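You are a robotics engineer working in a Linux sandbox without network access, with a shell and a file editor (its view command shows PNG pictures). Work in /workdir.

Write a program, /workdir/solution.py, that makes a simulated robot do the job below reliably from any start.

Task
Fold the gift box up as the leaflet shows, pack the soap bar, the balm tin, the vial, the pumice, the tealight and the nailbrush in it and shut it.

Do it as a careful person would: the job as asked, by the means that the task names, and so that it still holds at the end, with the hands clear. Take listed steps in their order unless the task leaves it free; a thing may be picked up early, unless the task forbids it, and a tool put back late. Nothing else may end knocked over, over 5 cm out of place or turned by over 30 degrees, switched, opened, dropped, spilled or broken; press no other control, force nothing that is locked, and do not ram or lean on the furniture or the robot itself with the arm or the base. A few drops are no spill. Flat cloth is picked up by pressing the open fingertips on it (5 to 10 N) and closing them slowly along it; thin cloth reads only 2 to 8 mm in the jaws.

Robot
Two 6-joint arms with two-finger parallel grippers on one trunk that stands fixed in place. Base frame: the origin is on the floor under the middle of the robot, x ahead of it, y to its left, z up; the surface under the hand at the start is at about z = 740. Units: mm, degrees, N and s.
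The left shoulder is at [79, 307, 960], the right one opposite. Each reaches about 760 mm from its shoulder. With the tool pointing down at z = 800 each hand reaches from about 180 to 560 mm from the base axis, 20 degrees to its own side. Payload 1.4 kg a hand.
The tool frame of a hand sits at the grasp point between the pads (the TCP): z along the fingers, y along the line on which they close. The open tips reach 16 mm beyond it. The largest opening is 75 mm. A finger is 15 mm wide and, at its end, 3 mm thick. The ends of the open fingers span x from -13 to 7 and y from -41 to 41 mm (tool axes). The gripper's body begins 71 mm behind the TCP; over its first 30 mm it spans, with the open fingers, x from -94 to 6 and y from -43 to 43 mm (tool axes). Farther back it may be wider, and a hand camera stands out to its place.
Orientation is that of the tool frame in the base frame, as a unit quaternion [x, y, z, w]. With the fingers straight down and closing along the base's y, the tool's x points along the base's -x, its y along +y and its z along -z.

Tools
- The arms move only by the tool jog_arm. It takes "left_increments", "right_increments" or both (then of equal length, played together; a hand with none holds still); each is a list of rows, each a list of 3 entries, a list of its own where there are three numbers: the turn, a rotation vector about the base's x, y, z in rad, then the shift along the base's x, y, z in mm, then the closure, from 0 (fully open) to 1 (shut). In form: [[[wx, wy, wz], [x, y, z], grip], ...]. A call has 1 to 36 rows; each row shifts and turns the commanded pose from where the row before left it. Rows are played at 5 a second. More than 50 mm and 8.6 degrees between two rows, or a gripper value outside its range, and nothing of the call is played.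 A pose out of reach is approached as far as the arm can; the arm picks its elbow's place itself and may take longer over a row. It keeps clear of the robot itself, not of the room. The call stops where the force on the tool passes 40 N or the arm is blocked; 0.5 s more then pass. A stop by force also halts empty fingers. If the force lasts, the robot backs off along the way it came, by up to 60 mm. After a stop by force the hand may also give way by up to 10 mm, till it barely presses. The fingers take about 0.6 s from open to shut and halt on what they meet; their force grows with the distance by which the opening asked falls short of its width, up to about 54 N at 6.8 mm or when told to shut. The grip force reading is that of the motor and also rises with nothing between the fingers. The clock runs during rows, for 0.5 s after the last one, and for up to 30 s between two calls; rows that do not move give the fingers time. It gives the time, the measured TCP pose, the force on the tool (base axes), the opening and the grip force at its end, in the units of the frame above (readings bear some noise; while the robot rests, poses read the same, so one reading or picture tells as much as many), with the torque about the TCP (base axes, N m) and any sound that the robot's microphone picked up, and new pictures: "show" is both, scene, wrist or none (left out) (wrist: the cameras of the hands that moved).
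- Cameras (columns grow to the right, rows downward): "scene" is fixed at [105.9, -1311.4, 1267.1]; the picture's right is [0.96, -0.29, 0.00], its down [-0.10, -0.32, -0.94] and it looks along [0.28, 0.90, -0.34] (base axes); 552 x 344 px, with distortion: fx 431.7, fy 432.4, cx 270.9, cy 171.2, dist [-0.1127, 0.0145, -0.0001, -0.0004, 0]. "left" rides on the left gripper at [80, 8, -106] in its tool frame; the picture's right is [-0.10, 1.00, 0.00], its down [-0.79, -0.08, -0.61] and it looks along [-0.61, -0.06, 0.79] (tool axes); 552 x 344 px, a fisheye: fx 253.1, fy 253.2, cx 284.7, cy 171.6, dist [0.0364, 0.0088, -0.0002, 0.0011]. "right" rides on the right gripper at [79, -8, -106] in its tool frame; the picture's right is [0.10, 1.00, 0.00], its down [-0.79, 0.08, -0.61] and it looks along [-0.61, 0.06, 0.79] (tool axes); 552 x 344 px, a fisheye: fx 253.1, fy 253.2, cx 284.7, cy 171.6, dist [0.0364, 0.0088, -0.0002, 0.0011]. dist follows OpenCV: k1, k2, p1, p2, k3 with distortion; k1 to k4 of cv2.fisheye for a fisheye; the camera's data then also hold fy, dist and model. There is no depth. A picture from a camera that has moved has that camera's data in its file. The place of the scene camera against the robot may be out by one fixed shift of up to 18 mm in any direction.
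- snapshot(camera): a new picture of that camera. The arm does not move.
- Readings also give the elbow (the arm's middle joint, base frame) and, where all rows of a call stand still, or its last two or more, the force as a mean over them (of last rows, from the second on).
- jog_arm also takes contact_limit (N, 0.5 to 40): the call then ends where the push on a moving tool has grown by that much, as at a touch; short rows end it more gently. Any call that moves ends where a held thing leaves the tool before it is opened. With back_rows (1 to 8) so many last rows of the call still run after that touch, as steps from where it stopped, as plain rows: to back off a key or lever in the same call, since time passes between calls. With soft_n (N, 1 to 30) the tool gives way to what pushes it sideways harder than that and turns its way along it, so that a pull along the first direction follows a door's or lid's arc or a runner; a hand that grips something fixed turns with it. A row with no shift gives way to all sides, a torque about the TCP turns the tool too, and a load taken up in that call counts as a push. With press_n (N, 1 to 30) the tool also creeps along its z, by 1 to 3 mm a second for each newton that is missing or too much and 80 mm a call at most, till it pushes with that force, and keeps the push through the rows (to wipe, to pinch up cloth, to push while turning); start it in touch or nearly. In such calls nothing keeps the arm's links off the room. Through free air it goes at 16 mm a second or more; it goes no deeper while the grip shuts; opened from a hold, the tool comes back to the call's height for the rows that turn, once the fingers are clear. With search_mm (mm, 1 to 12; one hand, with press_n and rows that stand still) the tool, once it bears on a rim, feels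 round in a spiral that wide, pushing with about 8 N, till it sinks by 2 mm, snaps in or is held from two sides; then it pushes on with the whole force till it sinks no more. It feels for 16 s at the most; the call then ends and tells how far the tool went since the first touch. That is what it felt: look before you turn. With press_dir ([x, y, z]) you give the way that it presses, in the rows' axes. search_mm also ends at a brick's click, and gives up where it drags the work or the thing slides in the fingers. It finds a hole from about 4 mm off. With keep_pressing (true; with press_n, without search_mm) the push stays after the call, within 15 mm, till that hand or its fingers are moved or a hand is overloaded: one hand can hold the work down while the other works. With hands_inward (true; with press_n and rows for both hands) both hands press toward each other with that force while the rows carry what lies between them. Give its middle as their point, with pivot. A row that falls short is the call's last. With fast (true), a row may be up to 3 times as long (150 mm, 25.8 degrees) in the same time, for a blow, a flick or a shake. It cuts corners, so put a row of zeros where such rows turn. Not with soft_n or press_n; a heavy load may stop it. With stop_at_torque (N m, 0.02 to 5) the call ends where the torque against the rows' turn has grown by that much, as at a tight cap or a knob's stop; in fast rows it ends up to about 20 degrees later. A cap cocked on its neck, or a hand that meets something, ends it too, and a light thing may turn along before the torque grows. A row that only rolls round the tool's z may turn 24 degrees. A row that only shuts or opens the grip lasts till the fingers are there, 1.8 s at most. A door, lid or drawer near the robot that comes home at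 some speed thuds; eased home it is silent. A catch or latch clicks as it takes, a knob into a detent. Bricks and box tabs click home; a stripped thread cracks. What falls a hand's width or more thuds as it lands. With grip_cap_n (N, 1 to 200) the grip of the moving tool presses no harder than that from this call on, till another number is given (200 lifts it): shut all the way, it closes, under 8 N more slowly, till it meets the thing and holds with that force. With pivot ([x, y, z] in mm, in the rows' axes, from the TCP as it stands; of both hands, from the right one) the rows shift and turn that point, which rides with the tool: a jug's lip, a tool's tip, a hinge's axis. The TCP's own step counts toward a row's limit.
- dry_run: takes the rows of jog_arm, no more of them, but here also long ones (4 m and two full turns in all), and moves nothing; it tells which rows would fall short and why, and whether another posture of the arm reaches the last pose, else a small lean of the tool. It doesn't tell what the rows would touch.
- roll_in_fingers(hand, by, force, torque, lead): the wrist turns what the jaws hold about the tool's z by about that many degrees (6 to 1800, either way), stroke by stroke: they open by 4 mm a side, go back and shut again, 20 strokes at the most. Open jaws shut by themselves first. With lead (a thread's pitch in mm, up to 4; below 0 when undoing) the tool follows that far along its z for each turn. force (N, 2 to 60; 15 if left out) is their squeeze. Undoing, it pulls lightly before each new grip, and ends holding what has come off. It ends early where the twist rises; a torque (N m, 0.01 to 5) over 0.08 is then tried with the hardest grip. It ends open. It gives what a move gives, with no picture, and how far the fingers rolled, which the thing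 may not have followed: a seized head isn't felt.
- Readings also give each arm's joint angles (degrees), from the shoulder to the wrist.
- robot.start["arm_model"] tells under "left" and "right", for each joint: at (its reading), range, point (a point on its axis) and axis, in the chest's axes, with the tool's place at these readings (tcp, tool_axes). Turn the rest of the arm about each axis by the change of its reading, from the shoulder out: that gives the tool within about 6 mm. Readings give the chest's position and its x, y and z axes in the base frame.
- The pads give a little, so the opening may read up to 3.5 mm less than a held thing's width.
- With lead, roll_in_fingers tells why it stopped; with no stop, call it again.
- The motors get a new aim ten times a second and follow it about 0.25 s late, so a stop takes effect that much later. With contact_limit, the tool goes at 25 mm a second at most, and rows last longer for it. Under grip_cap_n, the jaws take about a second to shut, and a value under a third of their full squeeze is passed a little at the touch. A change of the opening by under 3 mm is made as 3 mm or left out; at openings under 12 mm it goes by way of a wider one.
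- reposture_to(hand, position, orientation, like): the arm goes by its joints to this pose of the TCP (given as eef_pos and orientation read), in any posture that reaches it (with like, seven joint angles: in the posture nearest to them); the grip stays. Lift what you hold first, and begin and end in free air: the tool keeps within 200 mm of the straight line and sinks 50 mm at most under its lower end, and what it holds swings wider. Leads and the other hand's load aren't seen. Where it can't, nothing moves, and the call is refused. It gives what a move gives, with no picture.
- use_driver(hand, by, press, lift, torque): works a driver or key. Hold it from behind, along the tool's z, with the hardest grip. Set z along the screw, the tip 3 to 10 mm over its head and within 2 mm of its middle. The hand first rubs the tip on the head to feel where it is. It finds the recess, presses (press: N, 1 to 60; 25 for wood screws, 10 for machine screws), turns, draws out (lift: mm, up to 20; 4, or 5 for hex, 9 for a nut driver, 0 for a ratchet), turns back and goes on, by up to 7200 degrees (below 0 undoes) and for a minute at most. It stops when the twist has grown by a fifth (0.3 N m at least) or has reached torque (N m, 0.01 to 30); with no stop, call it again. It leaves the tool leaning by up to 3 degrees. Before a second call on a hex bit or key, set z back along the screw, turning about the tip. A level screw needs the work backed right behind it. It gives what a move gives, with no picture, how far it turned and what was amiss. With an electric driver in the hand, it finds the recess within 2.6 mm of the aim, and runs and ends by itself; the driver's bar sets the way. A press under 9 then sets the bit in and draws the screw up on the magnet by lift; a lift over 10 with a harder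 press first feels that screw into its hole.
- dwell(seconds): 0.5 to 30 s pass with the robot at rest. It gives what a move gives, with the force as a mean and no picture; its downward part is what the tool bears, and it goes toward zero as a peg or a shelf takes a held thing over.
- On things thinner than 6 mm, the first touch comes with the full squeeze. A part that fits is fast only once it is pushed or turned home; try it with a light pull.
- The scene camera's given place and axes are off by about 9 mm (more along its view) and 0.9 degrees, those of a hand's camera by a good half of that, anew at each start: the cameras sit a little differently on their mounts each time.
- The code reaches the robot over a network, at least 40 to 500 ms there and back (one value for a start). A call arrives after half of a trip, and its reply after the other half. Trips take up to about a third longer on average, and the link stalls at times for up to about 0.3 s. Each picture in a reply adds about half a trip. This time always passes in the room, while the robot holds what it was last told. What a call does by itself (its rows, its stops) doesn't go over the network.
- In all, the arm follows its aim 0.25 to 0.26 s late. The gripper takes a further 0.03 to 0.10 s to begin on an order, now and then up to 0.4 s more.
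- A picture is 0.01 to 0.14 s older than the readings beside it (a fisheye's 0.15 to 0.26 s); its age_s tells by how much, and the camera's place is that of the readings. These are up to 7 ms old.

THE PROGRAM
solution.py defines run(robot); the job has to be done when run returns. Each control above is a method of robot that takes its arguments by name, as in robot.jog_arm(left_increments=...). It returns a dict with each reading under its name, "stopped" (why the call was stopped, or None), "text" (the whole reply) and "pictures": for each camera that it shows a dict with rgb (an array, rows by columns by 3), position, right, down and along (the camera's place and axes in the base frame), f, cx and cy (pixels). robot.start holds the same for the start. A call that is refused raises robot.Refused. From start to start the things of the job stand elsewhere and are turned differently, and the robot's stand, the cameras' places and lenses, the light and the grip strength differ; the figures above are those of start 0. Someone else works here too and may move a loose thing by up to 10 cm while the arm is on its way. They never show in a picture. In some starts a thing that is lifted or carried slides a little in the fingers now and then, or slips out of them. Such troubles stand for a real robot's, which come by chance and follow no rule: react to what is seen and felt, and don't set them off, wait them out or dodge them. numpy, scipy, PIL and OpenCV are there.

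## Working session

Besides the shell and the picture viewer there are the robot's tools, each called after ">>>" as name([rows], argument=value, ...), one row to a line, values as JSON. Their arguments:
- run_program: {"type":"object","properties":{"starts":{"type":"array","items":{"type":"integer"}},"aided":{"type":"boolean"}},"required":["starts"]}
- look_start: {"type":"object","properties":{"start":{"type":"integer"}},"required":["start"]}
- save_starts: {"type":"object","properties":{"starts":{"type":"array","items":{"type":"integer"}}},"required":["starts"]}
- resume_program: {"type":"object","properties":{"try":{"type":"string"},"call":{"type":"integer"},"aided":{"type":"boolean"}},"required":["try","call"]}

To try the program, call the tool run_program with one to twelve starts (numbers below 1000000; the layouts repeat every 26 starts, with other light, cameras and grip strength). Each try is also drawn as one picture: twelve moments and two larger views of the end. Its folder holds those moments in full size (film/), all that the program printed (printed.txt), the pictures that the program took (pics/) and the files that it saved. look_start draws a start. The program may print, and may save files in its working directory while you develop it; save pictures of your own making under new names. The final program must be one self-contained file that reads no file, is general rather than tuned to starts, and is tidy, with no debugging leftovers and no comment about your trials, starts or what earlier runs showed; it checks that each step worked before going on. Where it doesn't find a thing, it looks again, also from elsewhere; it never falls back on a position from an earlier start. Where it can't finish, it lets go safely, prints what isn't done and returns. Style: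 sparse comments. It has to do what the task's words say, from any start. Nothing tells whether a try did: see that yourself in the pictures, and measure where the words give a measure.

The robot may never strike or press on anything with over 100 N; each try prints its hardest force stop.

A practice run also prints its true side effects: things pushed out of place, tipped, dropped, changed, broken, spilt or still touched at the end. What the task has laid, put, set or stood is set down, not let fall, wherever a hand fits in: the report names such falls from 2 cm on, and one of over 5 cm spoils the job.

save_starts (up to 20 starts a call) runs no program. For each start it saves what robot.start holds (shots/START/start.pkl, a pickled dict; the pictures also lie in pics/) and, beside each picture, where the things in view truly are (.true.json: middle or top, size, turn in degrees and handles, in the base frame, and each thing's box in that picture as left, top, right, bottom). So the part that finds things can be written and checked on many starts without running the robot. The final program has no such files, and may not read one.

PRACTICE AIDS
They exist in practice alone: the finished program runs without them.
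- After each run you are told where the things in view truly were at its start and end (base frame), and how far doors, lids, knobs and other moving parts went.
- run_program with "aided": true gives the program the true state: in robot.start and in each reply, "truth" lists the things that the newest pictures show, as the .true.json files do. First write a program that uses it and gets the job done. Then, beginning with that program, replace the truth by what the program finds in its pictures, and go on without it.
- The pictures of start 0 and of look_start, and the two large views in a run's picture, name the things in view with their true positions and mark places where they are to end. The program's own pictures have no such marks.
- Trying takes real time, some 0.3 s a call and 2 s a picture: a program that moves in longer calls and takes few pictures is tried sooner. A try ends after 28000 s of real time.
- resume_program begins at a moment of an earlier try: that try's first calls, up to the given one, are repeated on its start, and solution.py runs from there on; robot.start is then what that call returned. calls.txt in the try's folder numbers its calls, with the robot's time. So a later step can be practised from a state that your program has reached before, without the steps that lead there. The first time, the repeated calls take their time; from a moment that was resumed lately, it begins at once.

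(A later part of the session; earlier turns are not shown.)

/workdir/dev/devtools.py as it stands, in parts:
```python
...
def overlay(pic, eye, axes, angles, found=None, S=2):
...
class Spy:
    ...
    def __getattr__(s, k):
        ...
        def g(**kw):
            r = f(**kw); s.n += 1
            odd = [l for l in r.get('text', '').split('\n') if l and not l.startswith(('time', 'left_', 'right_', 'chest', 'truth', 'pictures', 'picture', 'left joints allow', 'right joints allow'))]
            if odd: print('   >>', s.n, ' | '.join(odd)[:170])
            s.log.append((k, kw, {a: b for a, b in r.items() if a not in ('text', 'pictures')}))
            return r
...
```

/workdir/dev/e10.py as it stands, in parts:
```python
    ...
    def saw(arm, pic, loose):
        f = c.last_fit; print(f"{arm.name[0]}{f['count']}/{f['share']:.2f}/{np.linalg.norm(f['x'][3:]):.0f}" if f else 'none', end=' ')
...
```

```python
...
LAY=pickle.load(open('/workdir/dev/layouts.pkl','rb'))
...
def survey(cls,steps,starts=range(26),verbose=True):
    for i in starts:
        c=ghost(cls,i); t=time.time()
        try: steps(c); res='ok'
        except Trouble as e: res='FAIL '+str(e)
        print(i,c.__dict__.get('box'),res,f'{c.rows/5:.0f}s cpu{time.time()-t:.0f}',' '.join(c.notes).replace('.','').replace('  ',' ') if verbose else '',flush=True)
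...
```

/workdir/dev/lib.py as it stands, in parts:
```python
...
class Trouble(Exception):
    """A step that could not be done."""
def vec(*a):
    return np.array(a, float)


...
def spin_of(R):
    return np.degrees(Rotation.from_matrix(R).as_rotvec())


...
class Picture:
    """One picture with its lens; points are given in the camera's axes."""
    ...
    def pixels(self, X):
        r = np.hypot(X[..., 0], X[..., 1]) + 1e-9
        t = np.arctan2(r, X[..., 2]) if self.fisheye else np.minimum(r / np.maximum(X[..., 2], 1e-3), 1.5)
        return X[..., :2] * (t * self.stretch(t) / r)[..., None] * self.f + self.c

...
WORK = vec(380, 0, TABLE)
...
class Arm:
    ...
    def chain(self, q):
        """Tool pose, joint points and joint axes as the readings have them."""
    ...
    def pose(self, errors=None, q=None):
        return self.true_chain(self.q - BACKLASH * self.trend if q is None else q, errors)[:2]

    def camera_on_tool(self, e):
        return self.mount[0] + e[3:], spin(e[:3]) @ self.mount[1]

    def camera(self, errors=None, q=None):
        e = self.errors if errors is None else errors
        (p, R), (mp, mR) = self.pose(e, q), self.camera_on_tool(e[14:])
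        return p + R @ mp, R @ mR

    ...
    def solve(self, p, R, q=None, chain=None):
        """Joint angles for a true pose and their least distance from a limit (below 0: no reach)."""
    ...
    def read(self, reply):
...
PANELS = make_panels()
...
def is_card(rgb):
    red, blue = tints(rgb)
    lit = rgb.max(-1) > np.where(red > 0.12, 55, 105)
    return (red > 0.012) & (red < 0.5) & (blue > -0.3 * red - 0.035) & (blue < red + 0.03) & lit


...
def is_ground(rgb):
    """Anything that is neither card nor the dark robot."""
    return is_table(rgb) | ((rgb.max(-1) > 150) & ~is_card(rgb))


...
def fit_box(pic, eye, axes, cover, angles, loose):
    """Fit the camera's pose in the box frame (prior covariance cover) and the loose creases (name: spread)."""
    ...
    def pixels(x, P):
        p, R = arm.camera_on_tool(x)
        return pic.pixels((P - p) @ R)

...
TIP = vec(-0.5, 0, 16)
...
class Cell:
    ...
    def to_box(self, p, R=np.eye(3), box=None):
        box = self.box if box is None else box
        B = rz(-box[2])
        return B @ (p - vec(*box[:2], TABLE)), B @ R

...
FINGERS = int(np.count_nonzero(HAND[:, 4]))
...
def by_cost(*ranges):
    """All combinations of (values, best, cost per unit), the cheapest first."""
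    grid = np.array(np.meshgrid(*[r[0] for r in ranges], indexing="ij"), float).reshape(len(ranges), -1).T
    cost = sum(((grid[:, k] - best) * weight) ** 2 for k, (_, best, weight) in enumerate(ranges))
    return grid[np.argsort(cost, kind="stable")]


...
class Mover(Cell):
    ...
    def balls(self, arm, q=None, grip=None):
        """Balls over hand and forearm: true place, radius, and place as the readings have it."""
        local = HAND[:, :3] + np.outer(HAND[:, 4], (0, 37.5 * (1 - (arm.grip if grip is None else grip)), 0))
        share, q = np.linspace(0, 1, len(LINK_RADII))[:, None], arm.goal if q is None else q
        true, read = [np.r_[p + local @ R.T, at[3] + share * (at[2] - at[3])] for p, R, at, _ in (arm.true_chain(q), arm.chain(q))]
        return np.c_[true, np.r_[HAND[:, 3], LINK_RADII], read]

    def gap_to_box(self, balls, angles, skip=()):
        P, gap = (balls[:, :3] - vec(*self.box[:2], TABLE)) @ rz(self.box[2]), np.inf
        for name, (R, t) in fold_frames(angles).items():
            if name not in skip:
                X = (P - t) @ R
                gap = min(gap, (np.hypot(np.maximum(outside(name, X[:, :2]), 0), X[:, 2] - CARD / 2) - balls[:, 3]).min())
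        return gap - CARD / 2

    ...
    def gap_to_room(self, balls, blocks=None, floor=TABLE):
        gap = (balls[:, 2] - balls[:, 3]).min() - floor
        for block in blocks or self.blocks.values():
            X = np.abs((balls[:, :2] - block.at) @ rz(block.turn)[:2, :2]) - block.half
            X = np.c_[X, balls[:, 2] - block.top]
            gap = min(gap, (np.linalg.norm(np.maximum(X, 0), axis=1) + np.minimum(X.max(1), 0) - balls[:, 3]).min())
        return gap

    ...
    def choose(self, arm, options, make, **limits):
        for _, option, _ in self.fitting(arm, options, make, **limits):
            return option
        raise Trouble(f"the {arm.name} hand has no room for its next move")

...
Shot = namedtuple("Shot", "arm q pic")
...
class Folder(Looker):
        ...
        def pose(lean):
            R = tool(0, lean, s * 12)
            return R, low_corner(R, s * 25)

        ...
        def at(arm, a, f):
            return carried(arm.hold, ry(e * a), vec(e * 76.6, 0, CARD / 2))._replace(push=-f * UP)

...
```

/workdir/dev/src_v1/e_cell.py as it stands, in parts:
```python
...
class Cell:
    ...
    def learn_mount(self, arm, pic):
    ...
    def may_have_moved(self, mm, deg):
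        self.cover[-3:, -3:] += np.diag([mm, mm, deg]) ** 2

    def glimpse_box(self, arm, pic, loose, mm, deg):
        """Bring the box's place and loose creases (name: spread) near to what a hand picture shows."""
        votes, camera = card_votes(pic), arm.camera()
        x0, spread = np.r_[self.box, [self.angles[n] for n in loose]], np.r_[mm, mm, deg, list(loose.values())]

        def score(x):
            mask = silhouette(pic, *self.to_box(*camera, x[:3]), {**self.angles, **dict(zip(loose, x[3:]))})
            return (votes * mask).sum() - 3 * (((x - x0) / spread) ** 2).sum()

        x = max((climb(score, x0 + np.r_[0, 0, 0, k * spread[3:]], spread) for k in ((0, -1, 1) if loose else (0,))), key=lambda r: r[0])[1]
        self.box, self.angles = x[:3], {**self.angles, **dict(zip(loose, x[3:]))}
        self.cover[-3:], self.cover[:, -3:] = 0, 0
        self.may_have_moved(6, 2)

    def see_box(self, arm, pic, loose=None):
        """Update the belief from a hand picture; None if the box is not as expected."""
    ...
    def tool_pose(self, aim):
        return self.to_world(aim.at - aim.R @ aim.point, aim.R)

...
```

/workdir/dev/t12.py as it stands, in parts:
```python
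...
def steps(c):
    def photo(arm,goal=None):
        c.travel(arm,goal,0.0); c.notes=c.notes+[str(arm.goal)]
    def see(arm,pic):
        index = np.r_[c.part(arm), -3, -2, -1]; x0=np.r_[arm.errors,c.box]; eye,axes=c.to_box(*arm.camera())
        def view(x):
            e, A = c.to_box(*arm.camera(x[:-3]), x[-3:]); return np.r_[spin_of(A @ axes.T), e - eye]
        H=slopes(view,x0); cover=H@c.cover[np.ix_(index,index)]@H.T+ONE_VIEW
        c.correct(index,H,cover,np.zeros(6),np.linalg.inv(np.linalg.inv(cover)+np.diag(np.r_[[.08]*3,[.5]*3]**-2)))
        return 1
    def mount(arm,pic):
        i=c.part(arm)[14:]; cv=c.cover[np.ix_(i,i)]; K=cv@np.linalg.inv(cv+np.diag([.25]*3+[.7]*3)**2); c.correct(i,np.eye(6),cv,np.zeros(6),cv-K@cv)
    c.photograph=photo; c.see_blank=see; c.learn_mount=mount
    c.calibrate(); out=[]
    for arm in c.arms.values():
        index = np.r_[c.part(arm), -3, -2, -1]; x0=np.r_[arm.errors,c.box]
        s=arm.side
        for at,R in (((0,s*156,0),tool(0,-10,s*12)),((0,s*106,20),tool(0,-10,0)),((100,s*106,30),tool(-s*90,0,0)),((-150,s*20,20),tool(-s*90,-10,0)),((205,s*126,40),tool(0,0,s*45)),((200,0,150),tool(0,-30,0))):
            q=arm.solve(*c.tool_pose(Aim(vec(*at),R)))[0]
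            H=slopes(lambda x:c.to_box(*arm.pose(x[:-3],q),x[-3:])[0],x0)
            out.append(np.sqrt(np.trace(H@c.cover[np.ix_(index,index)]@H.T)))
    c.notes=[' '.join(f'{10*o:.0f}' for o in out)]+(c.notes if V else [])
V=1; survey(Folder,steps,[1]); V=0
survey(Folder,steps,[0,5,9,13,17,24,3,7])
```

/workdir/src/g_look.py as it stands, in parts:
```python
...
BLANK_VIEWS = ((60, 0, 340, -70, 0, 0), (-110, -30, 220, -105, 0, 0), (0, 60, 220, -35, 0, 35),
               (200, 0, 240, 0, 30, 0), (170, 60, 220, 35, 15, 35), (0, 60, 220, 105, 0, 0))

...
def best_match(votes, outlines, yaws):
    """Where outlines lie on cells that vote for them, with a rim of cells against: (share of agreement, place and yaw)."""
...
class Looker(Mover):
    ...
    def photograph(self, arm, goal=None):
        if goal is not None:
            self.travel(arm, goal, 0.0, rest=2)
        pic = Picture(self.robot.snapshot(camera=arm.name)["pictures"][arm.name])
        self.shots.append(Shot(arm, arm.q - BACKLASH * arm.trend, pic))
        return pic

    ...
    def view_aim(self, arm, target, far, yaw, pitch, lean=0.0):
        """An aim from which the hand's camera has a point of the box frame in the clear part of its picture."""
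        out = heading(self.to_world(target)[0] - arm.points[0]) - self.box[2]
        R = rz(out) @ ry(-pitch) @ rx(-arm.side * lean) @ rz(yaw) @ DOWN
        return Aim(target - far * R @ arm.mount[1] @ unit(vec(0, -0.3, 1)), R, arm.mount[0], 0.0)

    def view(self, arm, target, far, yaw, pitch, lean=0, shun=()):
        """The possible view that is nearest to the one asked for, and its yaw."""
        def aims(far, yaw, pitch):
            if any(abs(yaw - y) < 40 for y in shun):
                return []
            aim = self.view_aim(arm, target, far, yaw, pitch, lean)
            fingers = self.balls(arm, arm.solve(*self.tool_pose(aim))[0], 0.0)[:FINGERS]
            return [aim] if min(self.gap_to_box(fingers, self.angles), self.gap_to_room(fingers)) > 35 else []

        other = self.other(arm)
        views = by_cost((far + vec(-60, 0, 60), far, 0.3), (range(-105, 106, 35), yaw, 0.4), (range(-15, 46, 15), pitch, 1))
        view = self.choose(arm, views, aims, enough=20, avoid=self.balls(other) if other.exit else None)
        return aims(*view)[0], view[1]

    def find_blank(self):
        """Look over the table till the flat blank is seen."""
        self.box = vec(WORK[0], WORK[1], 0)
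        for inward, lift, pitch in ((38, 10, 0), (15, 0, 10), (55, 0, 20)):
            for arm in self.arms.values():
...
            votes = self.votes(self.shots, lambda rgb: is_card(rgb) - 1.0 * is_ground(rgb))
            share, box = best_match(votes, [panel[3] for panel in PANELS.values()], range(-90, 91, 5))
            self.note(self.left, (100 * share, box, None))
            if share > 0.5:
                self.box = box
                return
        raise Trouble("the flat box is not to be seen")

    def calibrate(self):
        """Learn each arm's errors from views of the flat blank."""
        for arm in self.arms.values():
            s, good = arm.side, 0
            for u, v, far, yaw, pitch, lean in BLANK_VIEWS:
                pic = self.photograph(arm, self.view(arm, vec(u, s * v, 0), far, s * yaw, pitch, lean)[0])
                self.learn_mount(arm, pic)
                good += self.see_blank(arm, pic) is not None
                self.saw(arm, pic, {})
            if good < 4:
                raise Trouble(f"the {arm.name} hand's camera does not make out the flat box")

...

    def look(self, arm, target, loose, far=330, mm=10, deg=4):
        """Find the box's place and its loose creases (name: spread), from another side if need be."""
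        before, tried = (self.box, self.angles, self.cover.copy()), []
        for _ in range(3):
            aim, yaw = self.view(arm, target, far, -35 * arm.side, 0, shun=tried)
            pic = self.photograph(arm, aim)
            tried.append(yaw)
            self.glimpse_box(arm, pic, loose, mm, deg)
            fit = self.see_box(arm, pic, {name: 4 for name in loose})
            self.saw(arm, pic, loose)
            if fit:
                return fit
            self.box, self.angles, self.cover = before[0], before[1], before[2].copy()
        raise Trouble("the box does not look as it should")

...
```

>>> run_program(starts=[0,5,9,13])

```text
start 0: the program ran to its end; ended at 89 s after 45 calls; force stops 0; side effects: none; picture: runs/042_start0/film.png
truly, at the start (base frame, mm): gift box middle [391.0, -101.0, 741.0], turned -90.0 degrees; soap bar middle [638.0, 149.0, 757.0], turned 87.0 degrees; gift box inside top [393.0, -101.0, 743.0], turned -90.0 degrees; balm tin middle [553.0, 159.0, 757.0], turned 73.0 degrees; vial middle [469.0, 170.0, 757.0], turned 80.0 degrees; pumice middle [527.0, -402.0, 757.0], turned -39.0 degrees; tealight middle [483.0, -475.0, 756.0], turned -31.0 degrees; nailbrush middle [439.0, -548.0, 757.0], turned -25.0 degrees; gift box right front ear middle [288.0, -231.0, 741.0], turned to -0.0 degrees (shut 90.0, open 0.0); gift box right side middle [390.0, -232.0, 741.0], turned to 0.0 degrees (shut 90.0, open 0.0); yellow t-shirt middle [542.0, 431.0, 773.0], its own corners (two of the hem, then the upper outer ends) [[557.0, 475.0, 741.0], [561.0, 420.0, 741.0], [561.0, 332.0, 741.0], [491.0, 476.0, 741.0]], the middle of its top edge [540.0, 401.0, 797.0], 19% lying open; gift box front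 wall middle [290.0, -100.0, 741.0], turned to -0.0 degrees (shut 90.0, open 0.0); gift box wall top middle [262.0, -100.0, 741.0], turned to -0.0 degrees (shut 90.0, open 0.0); gift box inner wall middle [235.0, -99.0, 741.0], turned to -0.0 degrees (shut 90.0, open 0.0); gift box right back ear middle [491.0, -232.0, 741.0], turned to 0.0 degrees (shut 90.0, open 0.0); gift box back wall middle [492.0, -101.0, 741.0], turned to -0.0 degrees (shut 90.0, open 0.0)
truly, at the end (base frame, mm): gift box middle [391.0, -101.0, 741.0], turned -90.0 degrees; soap bar middle [638.0, 149.0, 757.0], turned 87.0 degrees; gift box inside top [393.0, -101.0, 743.0], turned -90.0 degrees; balm tin middle [553.0, 159.0, 757.0], turned 73.0 degrees; vial middle [469.0, 170.0, 757.0], turned 80.0 degrees; pumice middle [527.0, -402.0, 757.0], turned -39.0 degrees; tealight middle [483.0, -475.0, 756.0], turned -31.0 degrees; nailbrush middle [439.0, -548.0, 757.0], turned -25.0 degrees; brush board middle [483.0, -475.0, 744.0], turned -31.0 degrees; soap board middle [553.0, 159.0, 744.0], turned 83.0 degrees; gift box left back ear middle [493.0, 30.0, 741.0], turned to 0.0 degrees (shut 90.0, open 0.0); gift box left side middle [392.0, 31.0, 741.0], turned to 0.0 degrees (shut 90.0, open 0.0); muslin middle [554.0, -703.0, 754.0], its own corners [[544.0, -633.0, 741.0], [490.0, -678.0, 741.0], [584.0, -741.0, 767.0], [629.0, -671.0, 741.0]], 22% lying open; gift box left lid wing middle [592.0, 19.0, 741.0], turned to 0.0 degrees (shut 90.0, open 0.0); gift box left front ear middle [290.0, 31.0, 741.0], turned to -0.0 degrees (shut 90.0, open 0.0); yellow t-shirt middle [542.0, 431.0, 773.0], its own corners (two of the hem, then the upper outer ends) [[557.0, 475.0, 741.0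], [561.0, 420.0, 741.0], [561.0, 332.0, 741.0], [491.0, 476.0, 741.0]], the middle of its top edge [540.0, 401.0, 797.0], 19% lying open
truly, parts that move: gift box right front ear turns from 90 (shut) to 0 (open) degrees: -0 at the start, -0 to -0 on the way, -0 at the end; gift box right side turns from 90 (shut) to 0 (open) degrees: 0 at the start, 0 to 0 on the way, 0 at the end; gift box front wall turns from 90 (shut) to 0 (open) degrees: -0 at the start, -0 to -0 on the way, -0 at the end; gift box wall top turns from 90 (shut) to 0 (open) degrees: -0 at the start, -0 to -0 on the way, -0 at the end; gift box inner wall turns from 90 (shut) to 0 (open) degrees: -0 at the start, -0 to -0 on the way, -0 at the end; gift box right back ear turns from 90 (shut) to 0 (open) degrees: 0 at the start, 0 to 0 on the way, 0 at the end; gift box back wall turns from 90 (shut) to 0 (open) degrees: -0 at the start, -0 to -0 on the way, -0 at the end; gift box left front ear turns from 90 (shut) to 0 (open) degrees: -0 at the start, -0 to -0 on the way, -0 at the end
   >> 2 taken
   >> 4 taken
   >> 6 taken
   >> 8 taken
 plan left [400, -96, 0] None 84
   >> 10 taken
l197/0.97/14    >> 12 taken
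l106/0.95/4    >> 14 taken
l166/0.91/2    >> 16 taken
l135/0.98/2    >> 18 taken
l147/0.93/2    >> 20 taken
l155/0.97/1    >> 23 taken
r193/0.95/8    >> 25 taken
r106/0.91/5    >> 27 taken
r216/0.93/4    >> 29 taken
r133/0.93/3    >> 31 taken
r139/0.91/2    >> 33 taken
r132/0.95/1 
layout 0 [ 391.9 -100.7   -0.4] [0.9 0.3 0.1] [-0.   1.   0.   0.5 -0.2 -1. ] [ 0.1  1.4 -0.4 -1.2  1.3  0.8]
   >> 35 taken
   >> 37 taken
   >> 39 taken
   >> 41 taken
   >> 43 taken
   >> 45 taken

start 5: the program ran to its end; ended at 82 s after 45 calls; force stops 0; side effects: none; picture: runs/042_start5/film.png
truly, at the start (base frame, mm): gift box middle [379.0, -36.0, 741.0], turned -122.0 degrees; soap bar middle [542.0, 309.0, 757.0], turned 130.0 degrees; gift box inside top [380.0, -37.0, 743.0], turned -122.0 degrees; balm tin middle [473.0, 259.0, 757.0], turned 116.0 degrees; vial middle [404.0, 210.0, 757.0], turned 123.0 degrees; pumice middle [522.0, -411.0, 757.0], turned -121.0 degrees; tealight middle [443.0, -377.0, 756.0], turned -113.0 degrees; nailbrush middle [365.0, -344.0, 757.0], turned -107.0 degrees; yellow t-shirt middle [492.0, 531.0, 773.0], its own corners (two of the hem, then the upper outer ends) [[507.0, 575.0, 741.0], [512.0, 520.0, 741.0], [511.0, 432.0, 741.0], [441.0, 576.0, 741.0]], the middle of its top edge [490.0, 501.0, 797.0], 19% lying open; gift box right side middle [309.0, -147.0, 741.0], turned to 0.0 degrees (shut 90.0, open 0.0); gift box right front ear middle [223.0, -92.0, 741.0], turned to -0.0 degrees (shut 90.0, open 0.0); gift box right back ear middle [395.0, -200.0, 741.0], turned to 0.0 degrees (shut 90.0, open 0.0); gift box front wall middle [293.0, 18.0, 741.0], turned to -0.0 degrees (shut 90.0, open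 0.0); gift box back wall middle [465.0, -90.0, 741.0], turned to -0.0 degrees (shut 90.0, open 0.0); gift box wall top middle [269.0, 33.0, 741.0], turned to -0.0 degrees (shut 90.0, open 0.0); gift box inner wall middle [246.0, 47.0, 741.0], turned to -0.0 degrees (shut 90.0, open 0.0)
truly, at the end (base frame, mm): gift box middle [379.0, -36.0, 741.0], turned -122.0 degrees; soap bar middle [542.0, 309.0, 757.0], turned 130.0 degrees; gift box inside top [380.0, -37.0, 743.0], turned -122.0 degrees; balm tin middle [473.0, 259.0, 757.0], turned 116.0 degrees; vial middle [404.0, 210.0, 757.0], turned 123.0 degrees; pumice middle [522.0, -411.0, 757.0], turned -121.0 degrees; tealight middle [443.0, -377.0, 756.0], turned -113.0 degrees; nailbrush middle [365.0, -344.0, 757.0], turned -107.0 degrees; soap board middle [473.0, 259.0, 744.0], turned 126.0 degrees; brush board middle [443.0, -377.0, 744.0], turned -113.0 degrees; gift box left front ear middle [362.0, 130.0, 741.0], turned to -0.0 degrees (shut 90.0, open 0.0); gift box left side middle [449.0, 75.0, 741.0], turned to 0.0 degrees (shut 90.0, open 0.0); gift box right back ear middle [395.0, -200.0, 741.0], turned to 0.0 degrees (shut 90.0, open 0.0); gift box right lid wing middle [485.0, -244.0, 741.0], turned to 0.0 degrees (shut 90.0, open 0.0); gift box right side middle [309.0, -147.0, 741.0], turned to 0.0 degrees (shut 90.0, open 0.0); gift box front wall middle [293.0, 18.0, 741.0], turned to -0.0 degrees (shut 90.0, open 0.0)
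truly, parts that move: gift box right side turns from 90 (shut) to 0 (open) degrees: 0 at the start, 0 to 0 on the way, 0 at the end; gift box right front ear turns from 90 (shut) to 0 (open) degrees: -0 at the start, -0 to -0 on the way, -0 at the end; gift box right back ear turns from 90 (shut) to 0 (open) degrees: 0 at the start, 0 to 0 on the way, 0 at the end; gift box front wall turns from 90 (shut) to 0 (open) degrees: -0 at the start, -0 to -0 on the way, -0 at the end; gift box back wall turns from 90 (shut) to 0 (open) degrees: -0 at the start, -0 to -0 on the way, -0 at the end; gift box wall top turns from 90 (shut) to 0 (open) degrees: -0 at the start, -0 to -0 on the way, -0 at the end; gift box inner wall turns from 90 (shut) to 0 (open) degrees: -0 at the start, -0 to -0 on the way, -0 at the end; gift box left front ear turns from 90 (shut) to 0 (open) degrees: -0 at the start, -0 to -0 on the way, -0 at the end
   >> 2 taken
   >> 4 taken
   >> 6 taken
   >> 8 taken
 plan left [372, -40, -35] None 84
   >> 10 taken
l199/0.96/11    >> 12 taken
l116/0.98/8    >> 14 taken
l273/1.01/3    >> 16 taken
l149/1.01/4    >> 18 taken
l215/1.03/2    >> 20 taken
l139/1.01/1    >> 23 taken
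r201/0.99/7    >> 25 taken
r108/0.96/6    >> 27 taken
r213/1.02/1    >> 29 taken
r139/0.94/1    >> 31 taken
r159/0.95/1    >> 33 taken
r174/0.98/2 
layout 5 [373.7 -35.7 -32.3] [-5.3  0.3 -0.3] [ 0.2  0.3  0.4 -1.3  0.5  2. ] [-0.2  0.9 -0.6  2.  -1.7 -0.2]
   >> 35 taken
   >> 37 taken
   >> 39 taken
   >> 41 taken
   >> 43 taken
   >> 45 taken

start 9: the program ran to its end; ended at 95 s after 45 calls; force stops 0; side effects: none; picture: runs/042_start9/film.png
truly, at the start (base frame, mm): gift box middle [317.0, -169.0, 741.0], turned -99.0 degrees; soap bar middle [358.0, 175.0, 757.0], turned -107.0 degrees; gift box inside top [318.0, -169.0, 743.0], turned -99.0 degrees; balm tin middle [437.0, 144.0, 757.0], turned -121.0 degrees; vial middle [515.0, 113.0, 757.0], turned -114.0 degrees; pumice middle [521.0, -443.0, 757.0], turned -82.0 degrees; tealight middle [439.0, -466.0, 756.0], turned -74.0 degrees; nailbrush middle [358.0, -489.0, 757.0], turned -68.0 degrees; gift box left front ear middle [236.0, -24.0, 741.0], turned to -0.0 degrees (shut 90.0, open 0.0); gift box left side middle [337.0, -39.0, 741.0], turned to 0.0 degrees (shut 90.0, open 0.0); gift box front wall middle [217.0, -153.0, 741.0], turned to -0.0 degrees (shut 90.0, open 0.0); gift box wall top middle [189.0, -149.0, 741.0], turned to -0.0 degrees (shut 90.0, open 0.0); gift box inner wall middle [162.0, -145.0, 741.0], turned to -0.0 degrees (shut 90.0, open 0.0); gift box left back ear middle [436.0, -55.0, 741.0], turned to 0.0 degrees (shut 90.0, open 0.0); soap board middle [437.0, 144.0, 744.0], turned -111.0 degrees; gift box back wall middle [417.0, -185.0, 741.0], turned to -0.0 degrees (shut 90.0, open 0.0)
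truly, at the end (base frame, mm): gift box middle [317.0, -169.0, 741.0], turned -99.0 degrees; soap bar middle [358.0, 175.0, 757.0], turned -107.0 degrees; gift box inside top [318.0, -169.0, 743.0], turned -99.0 degrees; balm tin middle [437.0, 144.0, 757.0], turned -121.0 degrees; vial middle [515.0, 113.0, 757.0], turned -114.0 degrees; pumice middle [521.0, -443.0, 757.0], turned -82.0 degrees; tealight middle [439.0, -466.0, 756.0], turned -74.0 degrees; nailbrush middle [358.0, -489.0, 757.0], turned -68.0 degrees; soap board middle [437.0, 144.0, 744.0], turned -111.0 degrees; brush board middle [439.0, -466.0, 744.0], turned -74.0 degrees; gift box right back ear middle [396.0, -314.0, 741.0], turned to 0.0 degrees (shut 90.0, open 0.0); gift box left back ear middle [436.0, -55.0, 741.0], turned to 0.0 degrees (shut 90.0, open 0.0); gift box right side middle [296.0, -298.0, 741.0], turned to 0.0 degrees (shut 90.0, open 0.0); gift box right lid wing middle [496.0, -319.0, 741.0], turned to 0.0 degrees (shut 90.0, open 0.0); gift box left lid wing middle [533.0, -81.0, 741.0], turned to 0.0 degrees (shut 90.0, open 0.0); gift box left side middle [337.0, -39.0, 741.0], turned to 0.0 degrees (shut 90.0, open 0.0)
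truly, parts that move: gift box left front ear turns from 90 (shut) to 0 (open) degrees: -0 at the start, -0 to -0 on the way, -0 at the end; gift box left side turns from 90 (shut) to 0 (open) degrees: 0 at the start, 0 to 0 on the way, 0 at the end; gift box front wall turns from 90 (shut) to 0 (open) degrees: -0 at the start, -0 to -0 on the way, -0 at the end; gift box wall top turns from 90 (shut) to 0 (open) degrees: -0 at the start, -0 to -0 on the way, -0 at the end; gift box inner wall turns from 90 (shut) to 0 (open) degrees: -0 at the start, -0 to -0 on the way, -0 at the end; gift box left back ear turns from 90 (shut) to 0 (open) degrees: 0 at the start, 0 to 0 on the way, 0 at the end; gift box back wall turns from 90 (shut) to 0 (open) degrees: -0 at the start, -0 to -0 on the way, -0 at the end; gift box right side turns from 90 (shut) to 0 (open) degrees: 0 at the start, 0 to 0 on the way, 0 at the end
   >> 2 taken
   >> 4 taken
   >> 6 taken
   >> 8 taken
 plan left [296, -140, -15] None 62
   >> 10 taken
l190/0.95/15    >> 12 taken
l89/0.80/14    >> 14 taken
l152/0.90/3    >> 16 taken
l150/0.94/4    >> 18 taken
l91/0.36/10    >> 20 taken
l166/0.97/15    >> 23 taken
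r167/1.01/18    >> 25 taken
r103/0.94/2    >> 27 taken
r210/0.98/5    >> 29 taken
r139/0.94/2    >> 31 taken
r148/0.96/2    >> 33 taken
r133/1.01/1 
layout 9 [ 306.4 -162.2  -10.1] [-10.6   6.8  -1.4] [ 0.1 -0.  -1.4 -2.8 -3.2  1.4] [ 0.2  1.3 -0.6  0.5  1.9 -2.2]
   >> 35 taken
   >> 37 taken
   >> 39 taken
   >> 41 taken
   >> 43 taken
   >> 45 taken

start 13: the program ran to its end; ended at 64 s after 29 calls; force stops 0; side effects: none; picture: runs/042_start13/film.png
truly, at the start (base frame, mm): gift box middle [460.0, 27.0, 741.0], turned -61.0 degrees; soap bar middle [678.0, 344.0, 757.0], turned 100.0 degrees; gift box inside top [461.0, 27.0, 743.0], turned -61.0 degrees; balm tin middle [593.0, 335.0, 757.0], turned 86.0 degrees; vial middle [509.0, 326.0, 757.0], turned 93.0 degrees; pumice middle [652.0, -252.0, 757.0], turned -62.0 degrees; tealight middle [583.0, -301.0, 756.0], turned -54.0 degrees; nailbrush middle [513.0, -350.0, 757.0], turned -48.0 degrees; yellow t-shirt middle [592.0, 581.0, 773.0], its own corners (two of the hem, then the upper outer ends) [[607.0, 625.0, 741.0], [612.0, 570.0, 741.0], [611.0, 482.0, 741.0], [541.0, 626.0, 741.0]], the middle of its top edge [590.0, 551.0, 797.0], 19% lying open; soap board middle [593.0, 335.0, 744.0], turned 96.0 degrees; muslin middle [605.0, -553.0, 754.0], its own corners [[594.0, -483.0, 741.0], [540.0, -528.0, 741.0], [634.0, -591.0, 767.0], [679.0, -521.0, 741.0]], 22% lying open; brush board middle [583.0, -301.0, 744.0], turned -54.0 degrees; gift box left back ear middle [485.0, 190.0, 741.0], turned to 0.0 degrees (shut 90.0, open 0.0); gift box right front ear middle [433.0, -138.0, 741.0], turned to -0.0 degrees (shut 90.0, open 0.0); gift box left lid wing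 middle [577.0, 229.0, 741.0], turned to 0.0 degrees (shut 90.0, open 0.0); gift box left side middle [397.0, 141.0, 741.0], turned to 0.0 degrees (shut 90.0, open 0.0)
truly, at the end (base frame, mm): gift box middle [460.0, 27.0, 741.0], turned -61.0 degrees; soap bar middle [678.0, 344.0, 757.0], turned 100.0 degrees; gift box inside top [461.0, 27.0, 743.0], turned -61.0 degrees; balm tin middle [593.0, 335.0, 757.0], turned 86.0 degrees; vial middle [509.0, 326.0, 757.0], turned 93.0 degrees; pumice middle [652.0, -252.0, 757.0], turned -62.0 degrees; tealight middle [583.0, -301.0, 756.0], turned -54.0 degrees; nailbrush middle [513.0, -350.0, 757.0], turned -48.0 degrees; gift box back wall middle [549.0, 75.0, 741.0], turned to -0.0 degrees (shut 90.0, open 0.0); gift box lid middle [633.0, 122.0, 741.0], turned to 0.0 degrees (shut 90.0, open 0.0); gift box right back ear middle [611.0, -40.0, 741.0], turned to 0.0 degrees (shut 90.0, open 0.0); gift box right lid wing middle [694.0, 17.0, 741.0], turned to 0.0 degrees (shut 90.0, open 0.0); gift box left back ear middle [485.0, 190.0, 741.0], turned to 0.0 degrees (shut 90.0, open 0.0); gift box left lid wing middle [577.0, 229.0, 741.0], turned to 0.0 degrees (shut 90.0, open 0.0); gift box right side middle [523.0, -88.0, 741.0], turned to 0.0 degrees (shut 90.0, open 0.0); gift box lid flap middle [713.0, 166.0, 741.0], turned to 0.0 degrees (shut 90.0, open 0.0)
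truly, parts that move: gift box left back ear turns from 90 (shut) to 0 (open) degrees: 0 at the start, 0 to 0 on the way, 0 at the end; gift box right front ear turns from 90 (shut) to 0 (open) degrees: -0 at the start, -0 to -0 on the way, -0 at the end; gift box left lid wing turns from 90 (shut) to 0 (open) degrees: 0 at the start, 0 to 0 on the way, 0 at the end; gift box left side turns from 90 (shut) to 0 (open) degrees: 0 at the start, 0 to 0 on the way, 0 at the end; gift box left front ear turns from 90 (shut) to 0 (open) degrees: -0 at the start, -0 to -0 on the way, -0 at the end; gift box front wall turns from 90 (shut) to 0 (open) degrees: -0 at the start, -0 to -0 on the way, -0 at the end; gift box wall top turns from 90 (shut) to 0 (open) degrees: -0 at the start, -0 to -0 on the way, -0 at the end; gift box inner wall turns from 90 (shut) to 0 (open) degrees: -0 at the start, -0 to -0 on the way, -0 at the end
   >> 2 taken
   >> 4 taken
   >> 6 taken
   >> 8 taken
 plan left [460, 24, 30] None 70
   >> 10 taken
l204/0.95/11    >> 12 taken
l110/0.96/4    >> 14 taken
l221/1.00/2    >> 16 taken
l139/0.98/3    >> 18 taken
l146/0.92/4    >> 20 taken
l168/0.97/2    >> 23 taken
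r200/1.00/20    >> 25 taken
r111/0.94/6    >> 27 taken
r251/1.00/7    >> 29 taken
r133/0.99/4 TROUBLE the right hand has no room for its next move
```

```bash
cd /workdir; sed -i "s/'left joints allow', 'right joints allow'/'left joints allow', 'right joints allow', 'taken'/" dev/devtools.py; cat > dev/sv.py <<'EOF'
from ghost import *
import cv2, glob
def load(path,cls=Folder):
    d=pickle.load(open(path,'rb'))
    class Rb: start=d['start']
    c=cls(Rb); c.box=d['box']
    for h,e in d['errors'].items(): c.arms[h].errors=e
    for h,q,p in d['shots']:
        pic=Picture.__new__(Picture); pic.__dict__.update(p); pic.rgb=pic.rgb.astype(np.float32); c.shots.append(Shot(c.arms[h],q,pic))
    c.k=min(LAY,key=lambda k:np.abs(LAY[k]['box']-c.box).sum())
    return c
def bgr(x): return np.clip(x[...,::-1],0,255).astype(np.uint8).copy()
def grid(ims,cols,path='/workdir/tmp/m.png'):
    ims=list(ims)+[ims[0]*0]*(-len(ims)%cols)
    cv2.imwrite(path,np.vstack([np.hstack(ims[k:k+cols]) for k in range(0,len(ims),cols)]))
ns=dict(globals()); exec(open('/workdir/dev/devtools.py').read(),ns); overlay=ns['overlay']
EOF
cd dev; python - <<'EOF'
from sv import *
c=load('../runs/042_start9/survey.pkl')
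grid([overlay(s.pic,*c.to_box(*s.arm.camera(q=s.q)),c.angles,None,1) for s in [c.shots[i] for i in (0,1,3,5,8,9)]],2)
EOF
```

```text
(no output)
```

View /workdir/tmp/m.png

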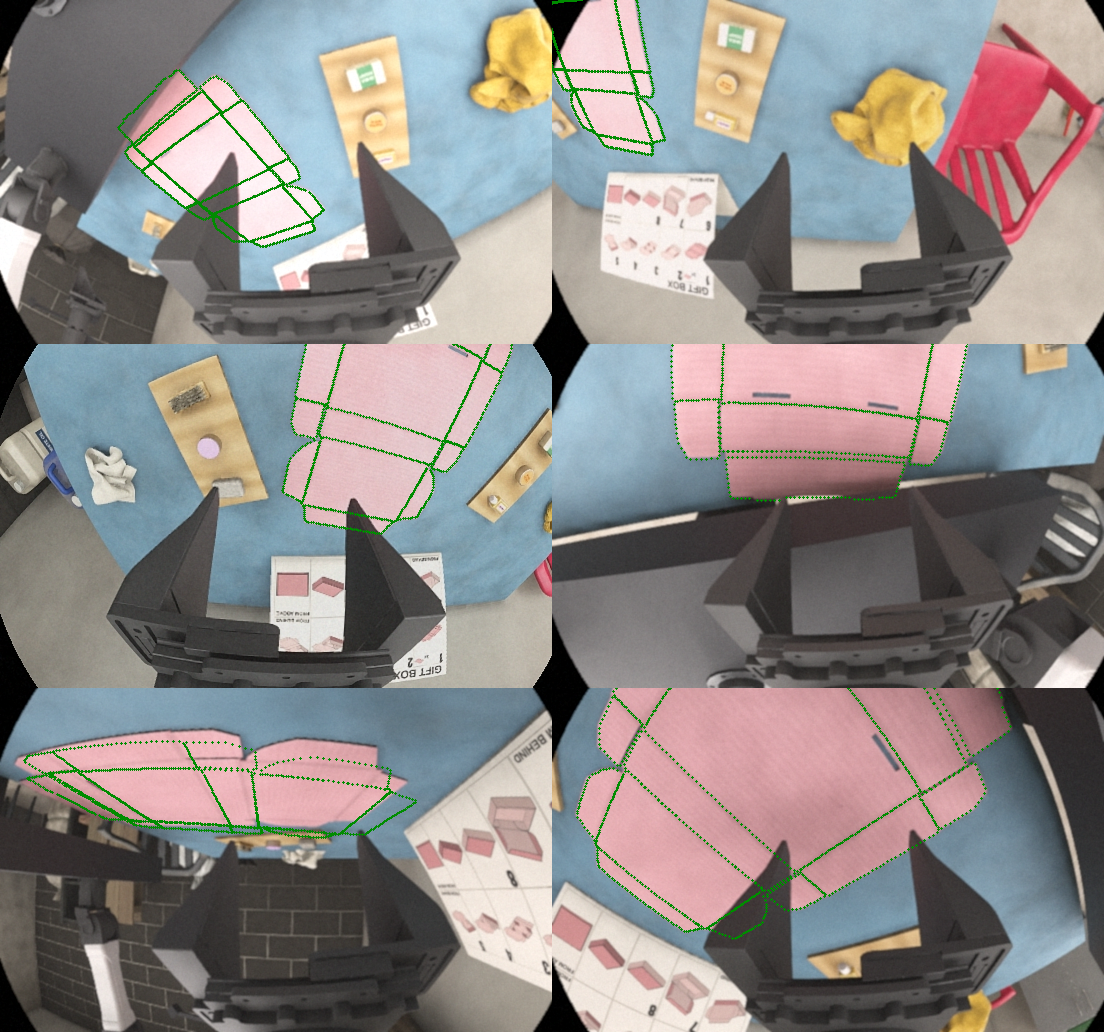

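```bash
cd /workdir/dev; cat > t13.py <<'EOF'
from sv import *
np.set_printoptions(precision=1)
for st in (0,5,9,13):
    c=load(f'../runs/042_start{st}/survey.pkl')
    for i,s in enumerate(c.shots[:16]):
        if i<4: continue
        eye,axes=c.to_box(*s.arm.camera(q=s.q))
        f=fit_box(s.pic,eye,axes,np.diag([2]*3+[8]*3)**2.,c.angles,{})
        e,A,_=f['state']; mp,mR=s.arm.camera_on_tool(s.arm.errors[14:]); Rt=A@mR.T; pt=e-Rt@mp; p0,R0=c.to_box(*s.arm.pose(q=s.q))
        d=pt+Rt@TIP-p0-R0@TIP
        print(f"{s.arm.name[0]}{np.linalg.norm(d):.1f}" if np.linalg.norm(d)<3 else f"\n {st} {i} {s.arm.name} {f['share']:.2f} eye{eye} d{d} rot{spin_of(Rt@R0.T)} q{s.q}\n",end=' ')
    print()
EOF
python t13.py
```

```text
l2.1 l1.2 l0.5 l1.6 l1.8 l1.3 r1.9 r1.3 r0.2 r1.7 r2.6 r0.9 
l2.4 l1.4 l0.4 l1.7 l1.2 l0.6 r1.5 r1.3 r0.8 r0.5 r2.1 r2.3 

 9 4 left 0.91 eye[ 31.9 188.4 296. ] d[ 1.6 -2.3  1.9] rot[ 0.5  0.3 -0.2] q[ 57.4  36.1  66.8  62.   89.8 -70.1]
 l2.0 l2.8 l0.5 
 9 8 left 0.98 eye[150.7 324.4 112.6] d[ 8.7 -1.8 11.4] rot[-1.1 -3.1  0.1] q[ 26.4  70.8  32.3  65.1  50.2 -57. ]
 l2.0 r1.6 r0.7 r0.5 r1.2 r2.7 r1.2 
l1.7 l1.1 l0.8 l1.7 
 13 8 left 0.94 eye[139.4 241.3 205.1] d[-3.5 -0.  -2.2] rot[-0.2 -0.2  0.1] q[-6.3 64.8 40.6 71.6 53.1  6.2]
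 l2.2 
 13 10 right 1.01 eye[ -45.2 -135.5  294.2] d[-0.2  3.4  0.9] rot[-0.2  0.1  0.2] q[ 38.7  41.7  57.4  65.3  89.7 -70.2]
 r1.8 r1.5 r2.7 
```

```bash
cd /workdir/dev; cat > t13.py <<'EOF'
from sv import *
np.set_printoptions(precision=1)
for st in (9,13):
    c=load(f'../runs/042_start{st}/survey.pkl')
    for i,s in enumerate(c.shots[:12]):
        p,R=s.arm.chain(s.q)[:2]
        print(st,i,s.arm.name[0],(s.pic.place-p)@R-s.arm.mount[0],spin_of(R.T@s.pic.axes@s.arm.mount[1].T), s.q if i==8 else '')
EOF
python t13.py
```

```text
9 0 l [-1.7  1.3  0.4] [ 0.2 -0.1  0.1] 
9 1 l [-1.4  0.2  0.5] [ 0.2 -0.  -0.1] 
9 2 r [-1.2  0.7 -0.7] [0.1 0.1 0. ] 
9 3 r [-0.7  0.3 -0.7] [0.2 0.1 0.2] 
9 4 l [0.8 1.5 0.4] [-0.1 -0.2  0.1] 
9 5 l [0.8 0.8 0.2] [-0.1  0.   0.2] 
9 6 l [ 1.2  1.  -0.6] [-0.1 -0.2  0. ] 
9 7 l [-1.2  0.1  1. ] [ 0.1 -0.2  0.1] 
9 8 l [ 0.3  1.9 -0.2] [ 0.1 -0.1  0. ] [ 26.4  70.8  32.3  65.1  50.2 -57. ]
9 9 l [-0.2 -1.  -0. ] [0.2 0.  0.1] 
9 10 r [-1.5 -0.5 -0.4] [-0.   0.1 -0. ] 
9 11 r [-0.6 -0.8 -0.5] [-0.1 -0.  -0. ] 
13 0 l [-0.7 -1.2  0.4] [-0. -0. -0.] 
13 1 l [-0.4 -0.9  0.3] [-0.2 -0.1 -0.1] 
13 2 r [-0.6  0.1 -0.7] [-0.1 -0.  -0.1] 
13 3 r [-0.8 -0.5 -0.2] [0.  0.  0.1] 
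13 4 l [-1.5  0.4  0.4] [-0.1  0.1  0.1] 
13 5 l [-1.   1.6  0.5] [0.  0.1 0. ] 
13 6 l [-0.6 -0.1  0.5] [-0.1 -0.1 -0.2] 
13 7 l [-0.5 -1.8  0.3] [-0.1 -0.   0. ] 
13 8 l [-1.  -1.3 -0.2] [ 0.  -0.5  0.1] [-6.3 64.8 40.6 71.6 53.1  6.2]
13 9 l [ 1.2 -0.4  0.6] [ 0.  -0.2 -0.1] 
13 10 r [-1.5 -0.5 -0.3] [-0.  -0.1 -0.2] 
13 11 r [-0.4 -0.7 -0.5] [ 0.   0.  -0.2] 
```

```bash
cd /workdir/dev; cat > t13.py <<'EOF'
from sv import *
ims=[]
for st in (0,5,9):
    c=load(f'../runs/042_start{st}/survey.pkl'); L=LAY[c.k]
    for s,(n,it) in zip(c.shots[16:],L['items'].items()):
        e,A=s.arm.camera(q=s.q); u,v=s.pic.pixels((vec(*(it[:2]+(c.box-L['box'])[:2]),757)-e)@A).astype(int)
        im=cv2.getRectSubPix(bgr(s.pic.rgb),(100,90),(float(u),float(v))); ims.append(cv2.resize(im,None,fx=2,fy=2,interpolation=cv2.INTER_CUBIC))
grid(ims,6)
EOF
python t13.py
```

```text
(no output)
```

View /workdir/tmp/m.png

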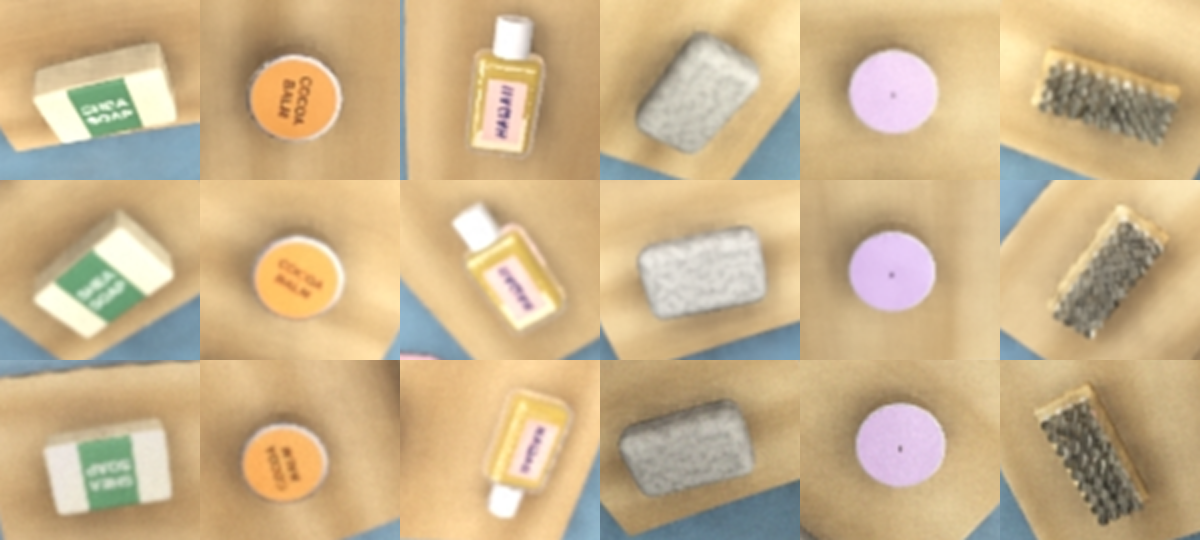

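```bash
cd /workdir; python - <<'EOF'
p='/workdir/src/g_look.py'; s=open(p).read()
a=s.index("    def view(self"); b=s.index("    def look(self")
s=s[:a]+'''    def view(self, arm, target, far, yaw, pitch, lean=0, shun=()):
        """The possible view that is nearest to the one asked for, and its yaw."""
        def aims(far, yaw, pitch, lean):
            aim = self.view_aim(arm, target, far, yaw, pitch, lean)
            if any(abs(yaw - y) < 40 for y in shun) or aim.at[2] - target[2] < 0.55 * far:
                return []
            fingers = self.balls(arm, arm.solve(*self.tool_pose(aim))[0], 0.0)[:FINGERS]
            return [aim] if min(self.gap_to_box(fingers, self.angles), self.gap_to_room(fingers)) > 25 else []

        other = self.other(arm)
        views = by_cost((far + vec(-40, 0, 60), far, 0.3), (range(-105, 106, 35), yaw, 0.4), (range(-15, 46, 15), pitch, 1),
                        (np.unique([0, lean / 2, lean]), lean, 1.2))
        view = self.choose(arm, views, aims, enough=20, avoid=self.balls(other) if other.exit else None)
        return aims(*view)[0], view[1]

    def find_blank(self):
        """Look over the table till the flat blank is seen."""
        self.box, self.shots = vec(WORK[0], WORK[1], 0), []
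        for inward, lift, pitch in ((38, 10, 0), (15, 0, 10), (55, 0, 20)):
            for arm in self.arms.values():
                self.learn_mount(arm, self.photograph(arm, vec(inward, lift, 85, 95 - lift - pitch, 90, 0)))
                self.photograph(arm, vec(inward - 45, lift, 85, 90 - lift - pitch, 90, 0))
            votes = self.votes(self.shots, lambda rgb: is_card(rgb) - 1.0 * is_ground(rgb))
            share, box = best_match(votes, [panel[3] for panel in PANELS.values()], range(-90, 91, 5))
            if share > 0.45:
                self.box = box
                self.glimpse_box(self.left, self.shots[-4], {}, 20, 5)
                return
        raise Trouble("the flat box is not to be seen")

    def calibrate(self):
        """Learn each arm's errors from views of the flat blank."""
        for arm in self.arms.values():
            s, good, bad = arm.side, 0, 0
            for u, v, far, yaw, pitch, lean in BLANK_VIEWS * 2:
                pic = self.photograph(arm, self.view(arm, vec(u, s * v, 0), far, s * yaw, pitch, lean)[0])
                self.learn_mount(arm, pic)
                good, bad = (good + 1, 0) if self.see_box(arm, pic) else (good, bad + 1)
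                self.saw(arm, pic, {})
                if good == len(BLANK_VIEWS):
                    break
                if bad == 2:
                    self.find_blank()
            else:
                raise Trouble(f"the {arm.name} hand's camera does not make out the flat box")

'''+s[b:]
s=s.replace("self.glimpse_box(self.left, self.shots[-4], {}, 20, 5)\n","self.forget_box(12, 3)\n")
s=s.replace("(170, 60, 220, 35, 15, 35)","(170, 60, 240, 0, 15, 30)")
open(p,'w').write(s)
p='/workdir/src/e_cell.py'; s=open(p).read()
s=s.replace('''        self.cover[-3:], self.cover[:, -3:] = 0, 0
        self.may_have_moved(6, 2)
''','''        self.forget_box(6, 2)
''').replace('''    def glimpse_box(''','''    def forget_box(self, mm, deg):
        self.cover[-3:], self.cover[:, -3:] = 0, 0
        self.may_have_moved(mm, deg)

    def glimpse_box(''')
open(p,'w').write(s)
EOF
python dev/build.py dev/e10.py; cd dev; sed -i 's/c.see_blank=see/c.see_box=see/' t12.py; sed -i 's/^V=1.*/V=0/; s/\[0,5,9,13,17,24,3,7\]/range(26)/' t12.py; python t12.py | awk '{print $1,$5,$6,$7,$8,$9,$10,$11,$12,$13,$14,$15,$16,$17,$18,$19,$20}' | grep -v " ok "
```

```text
(no output)
```

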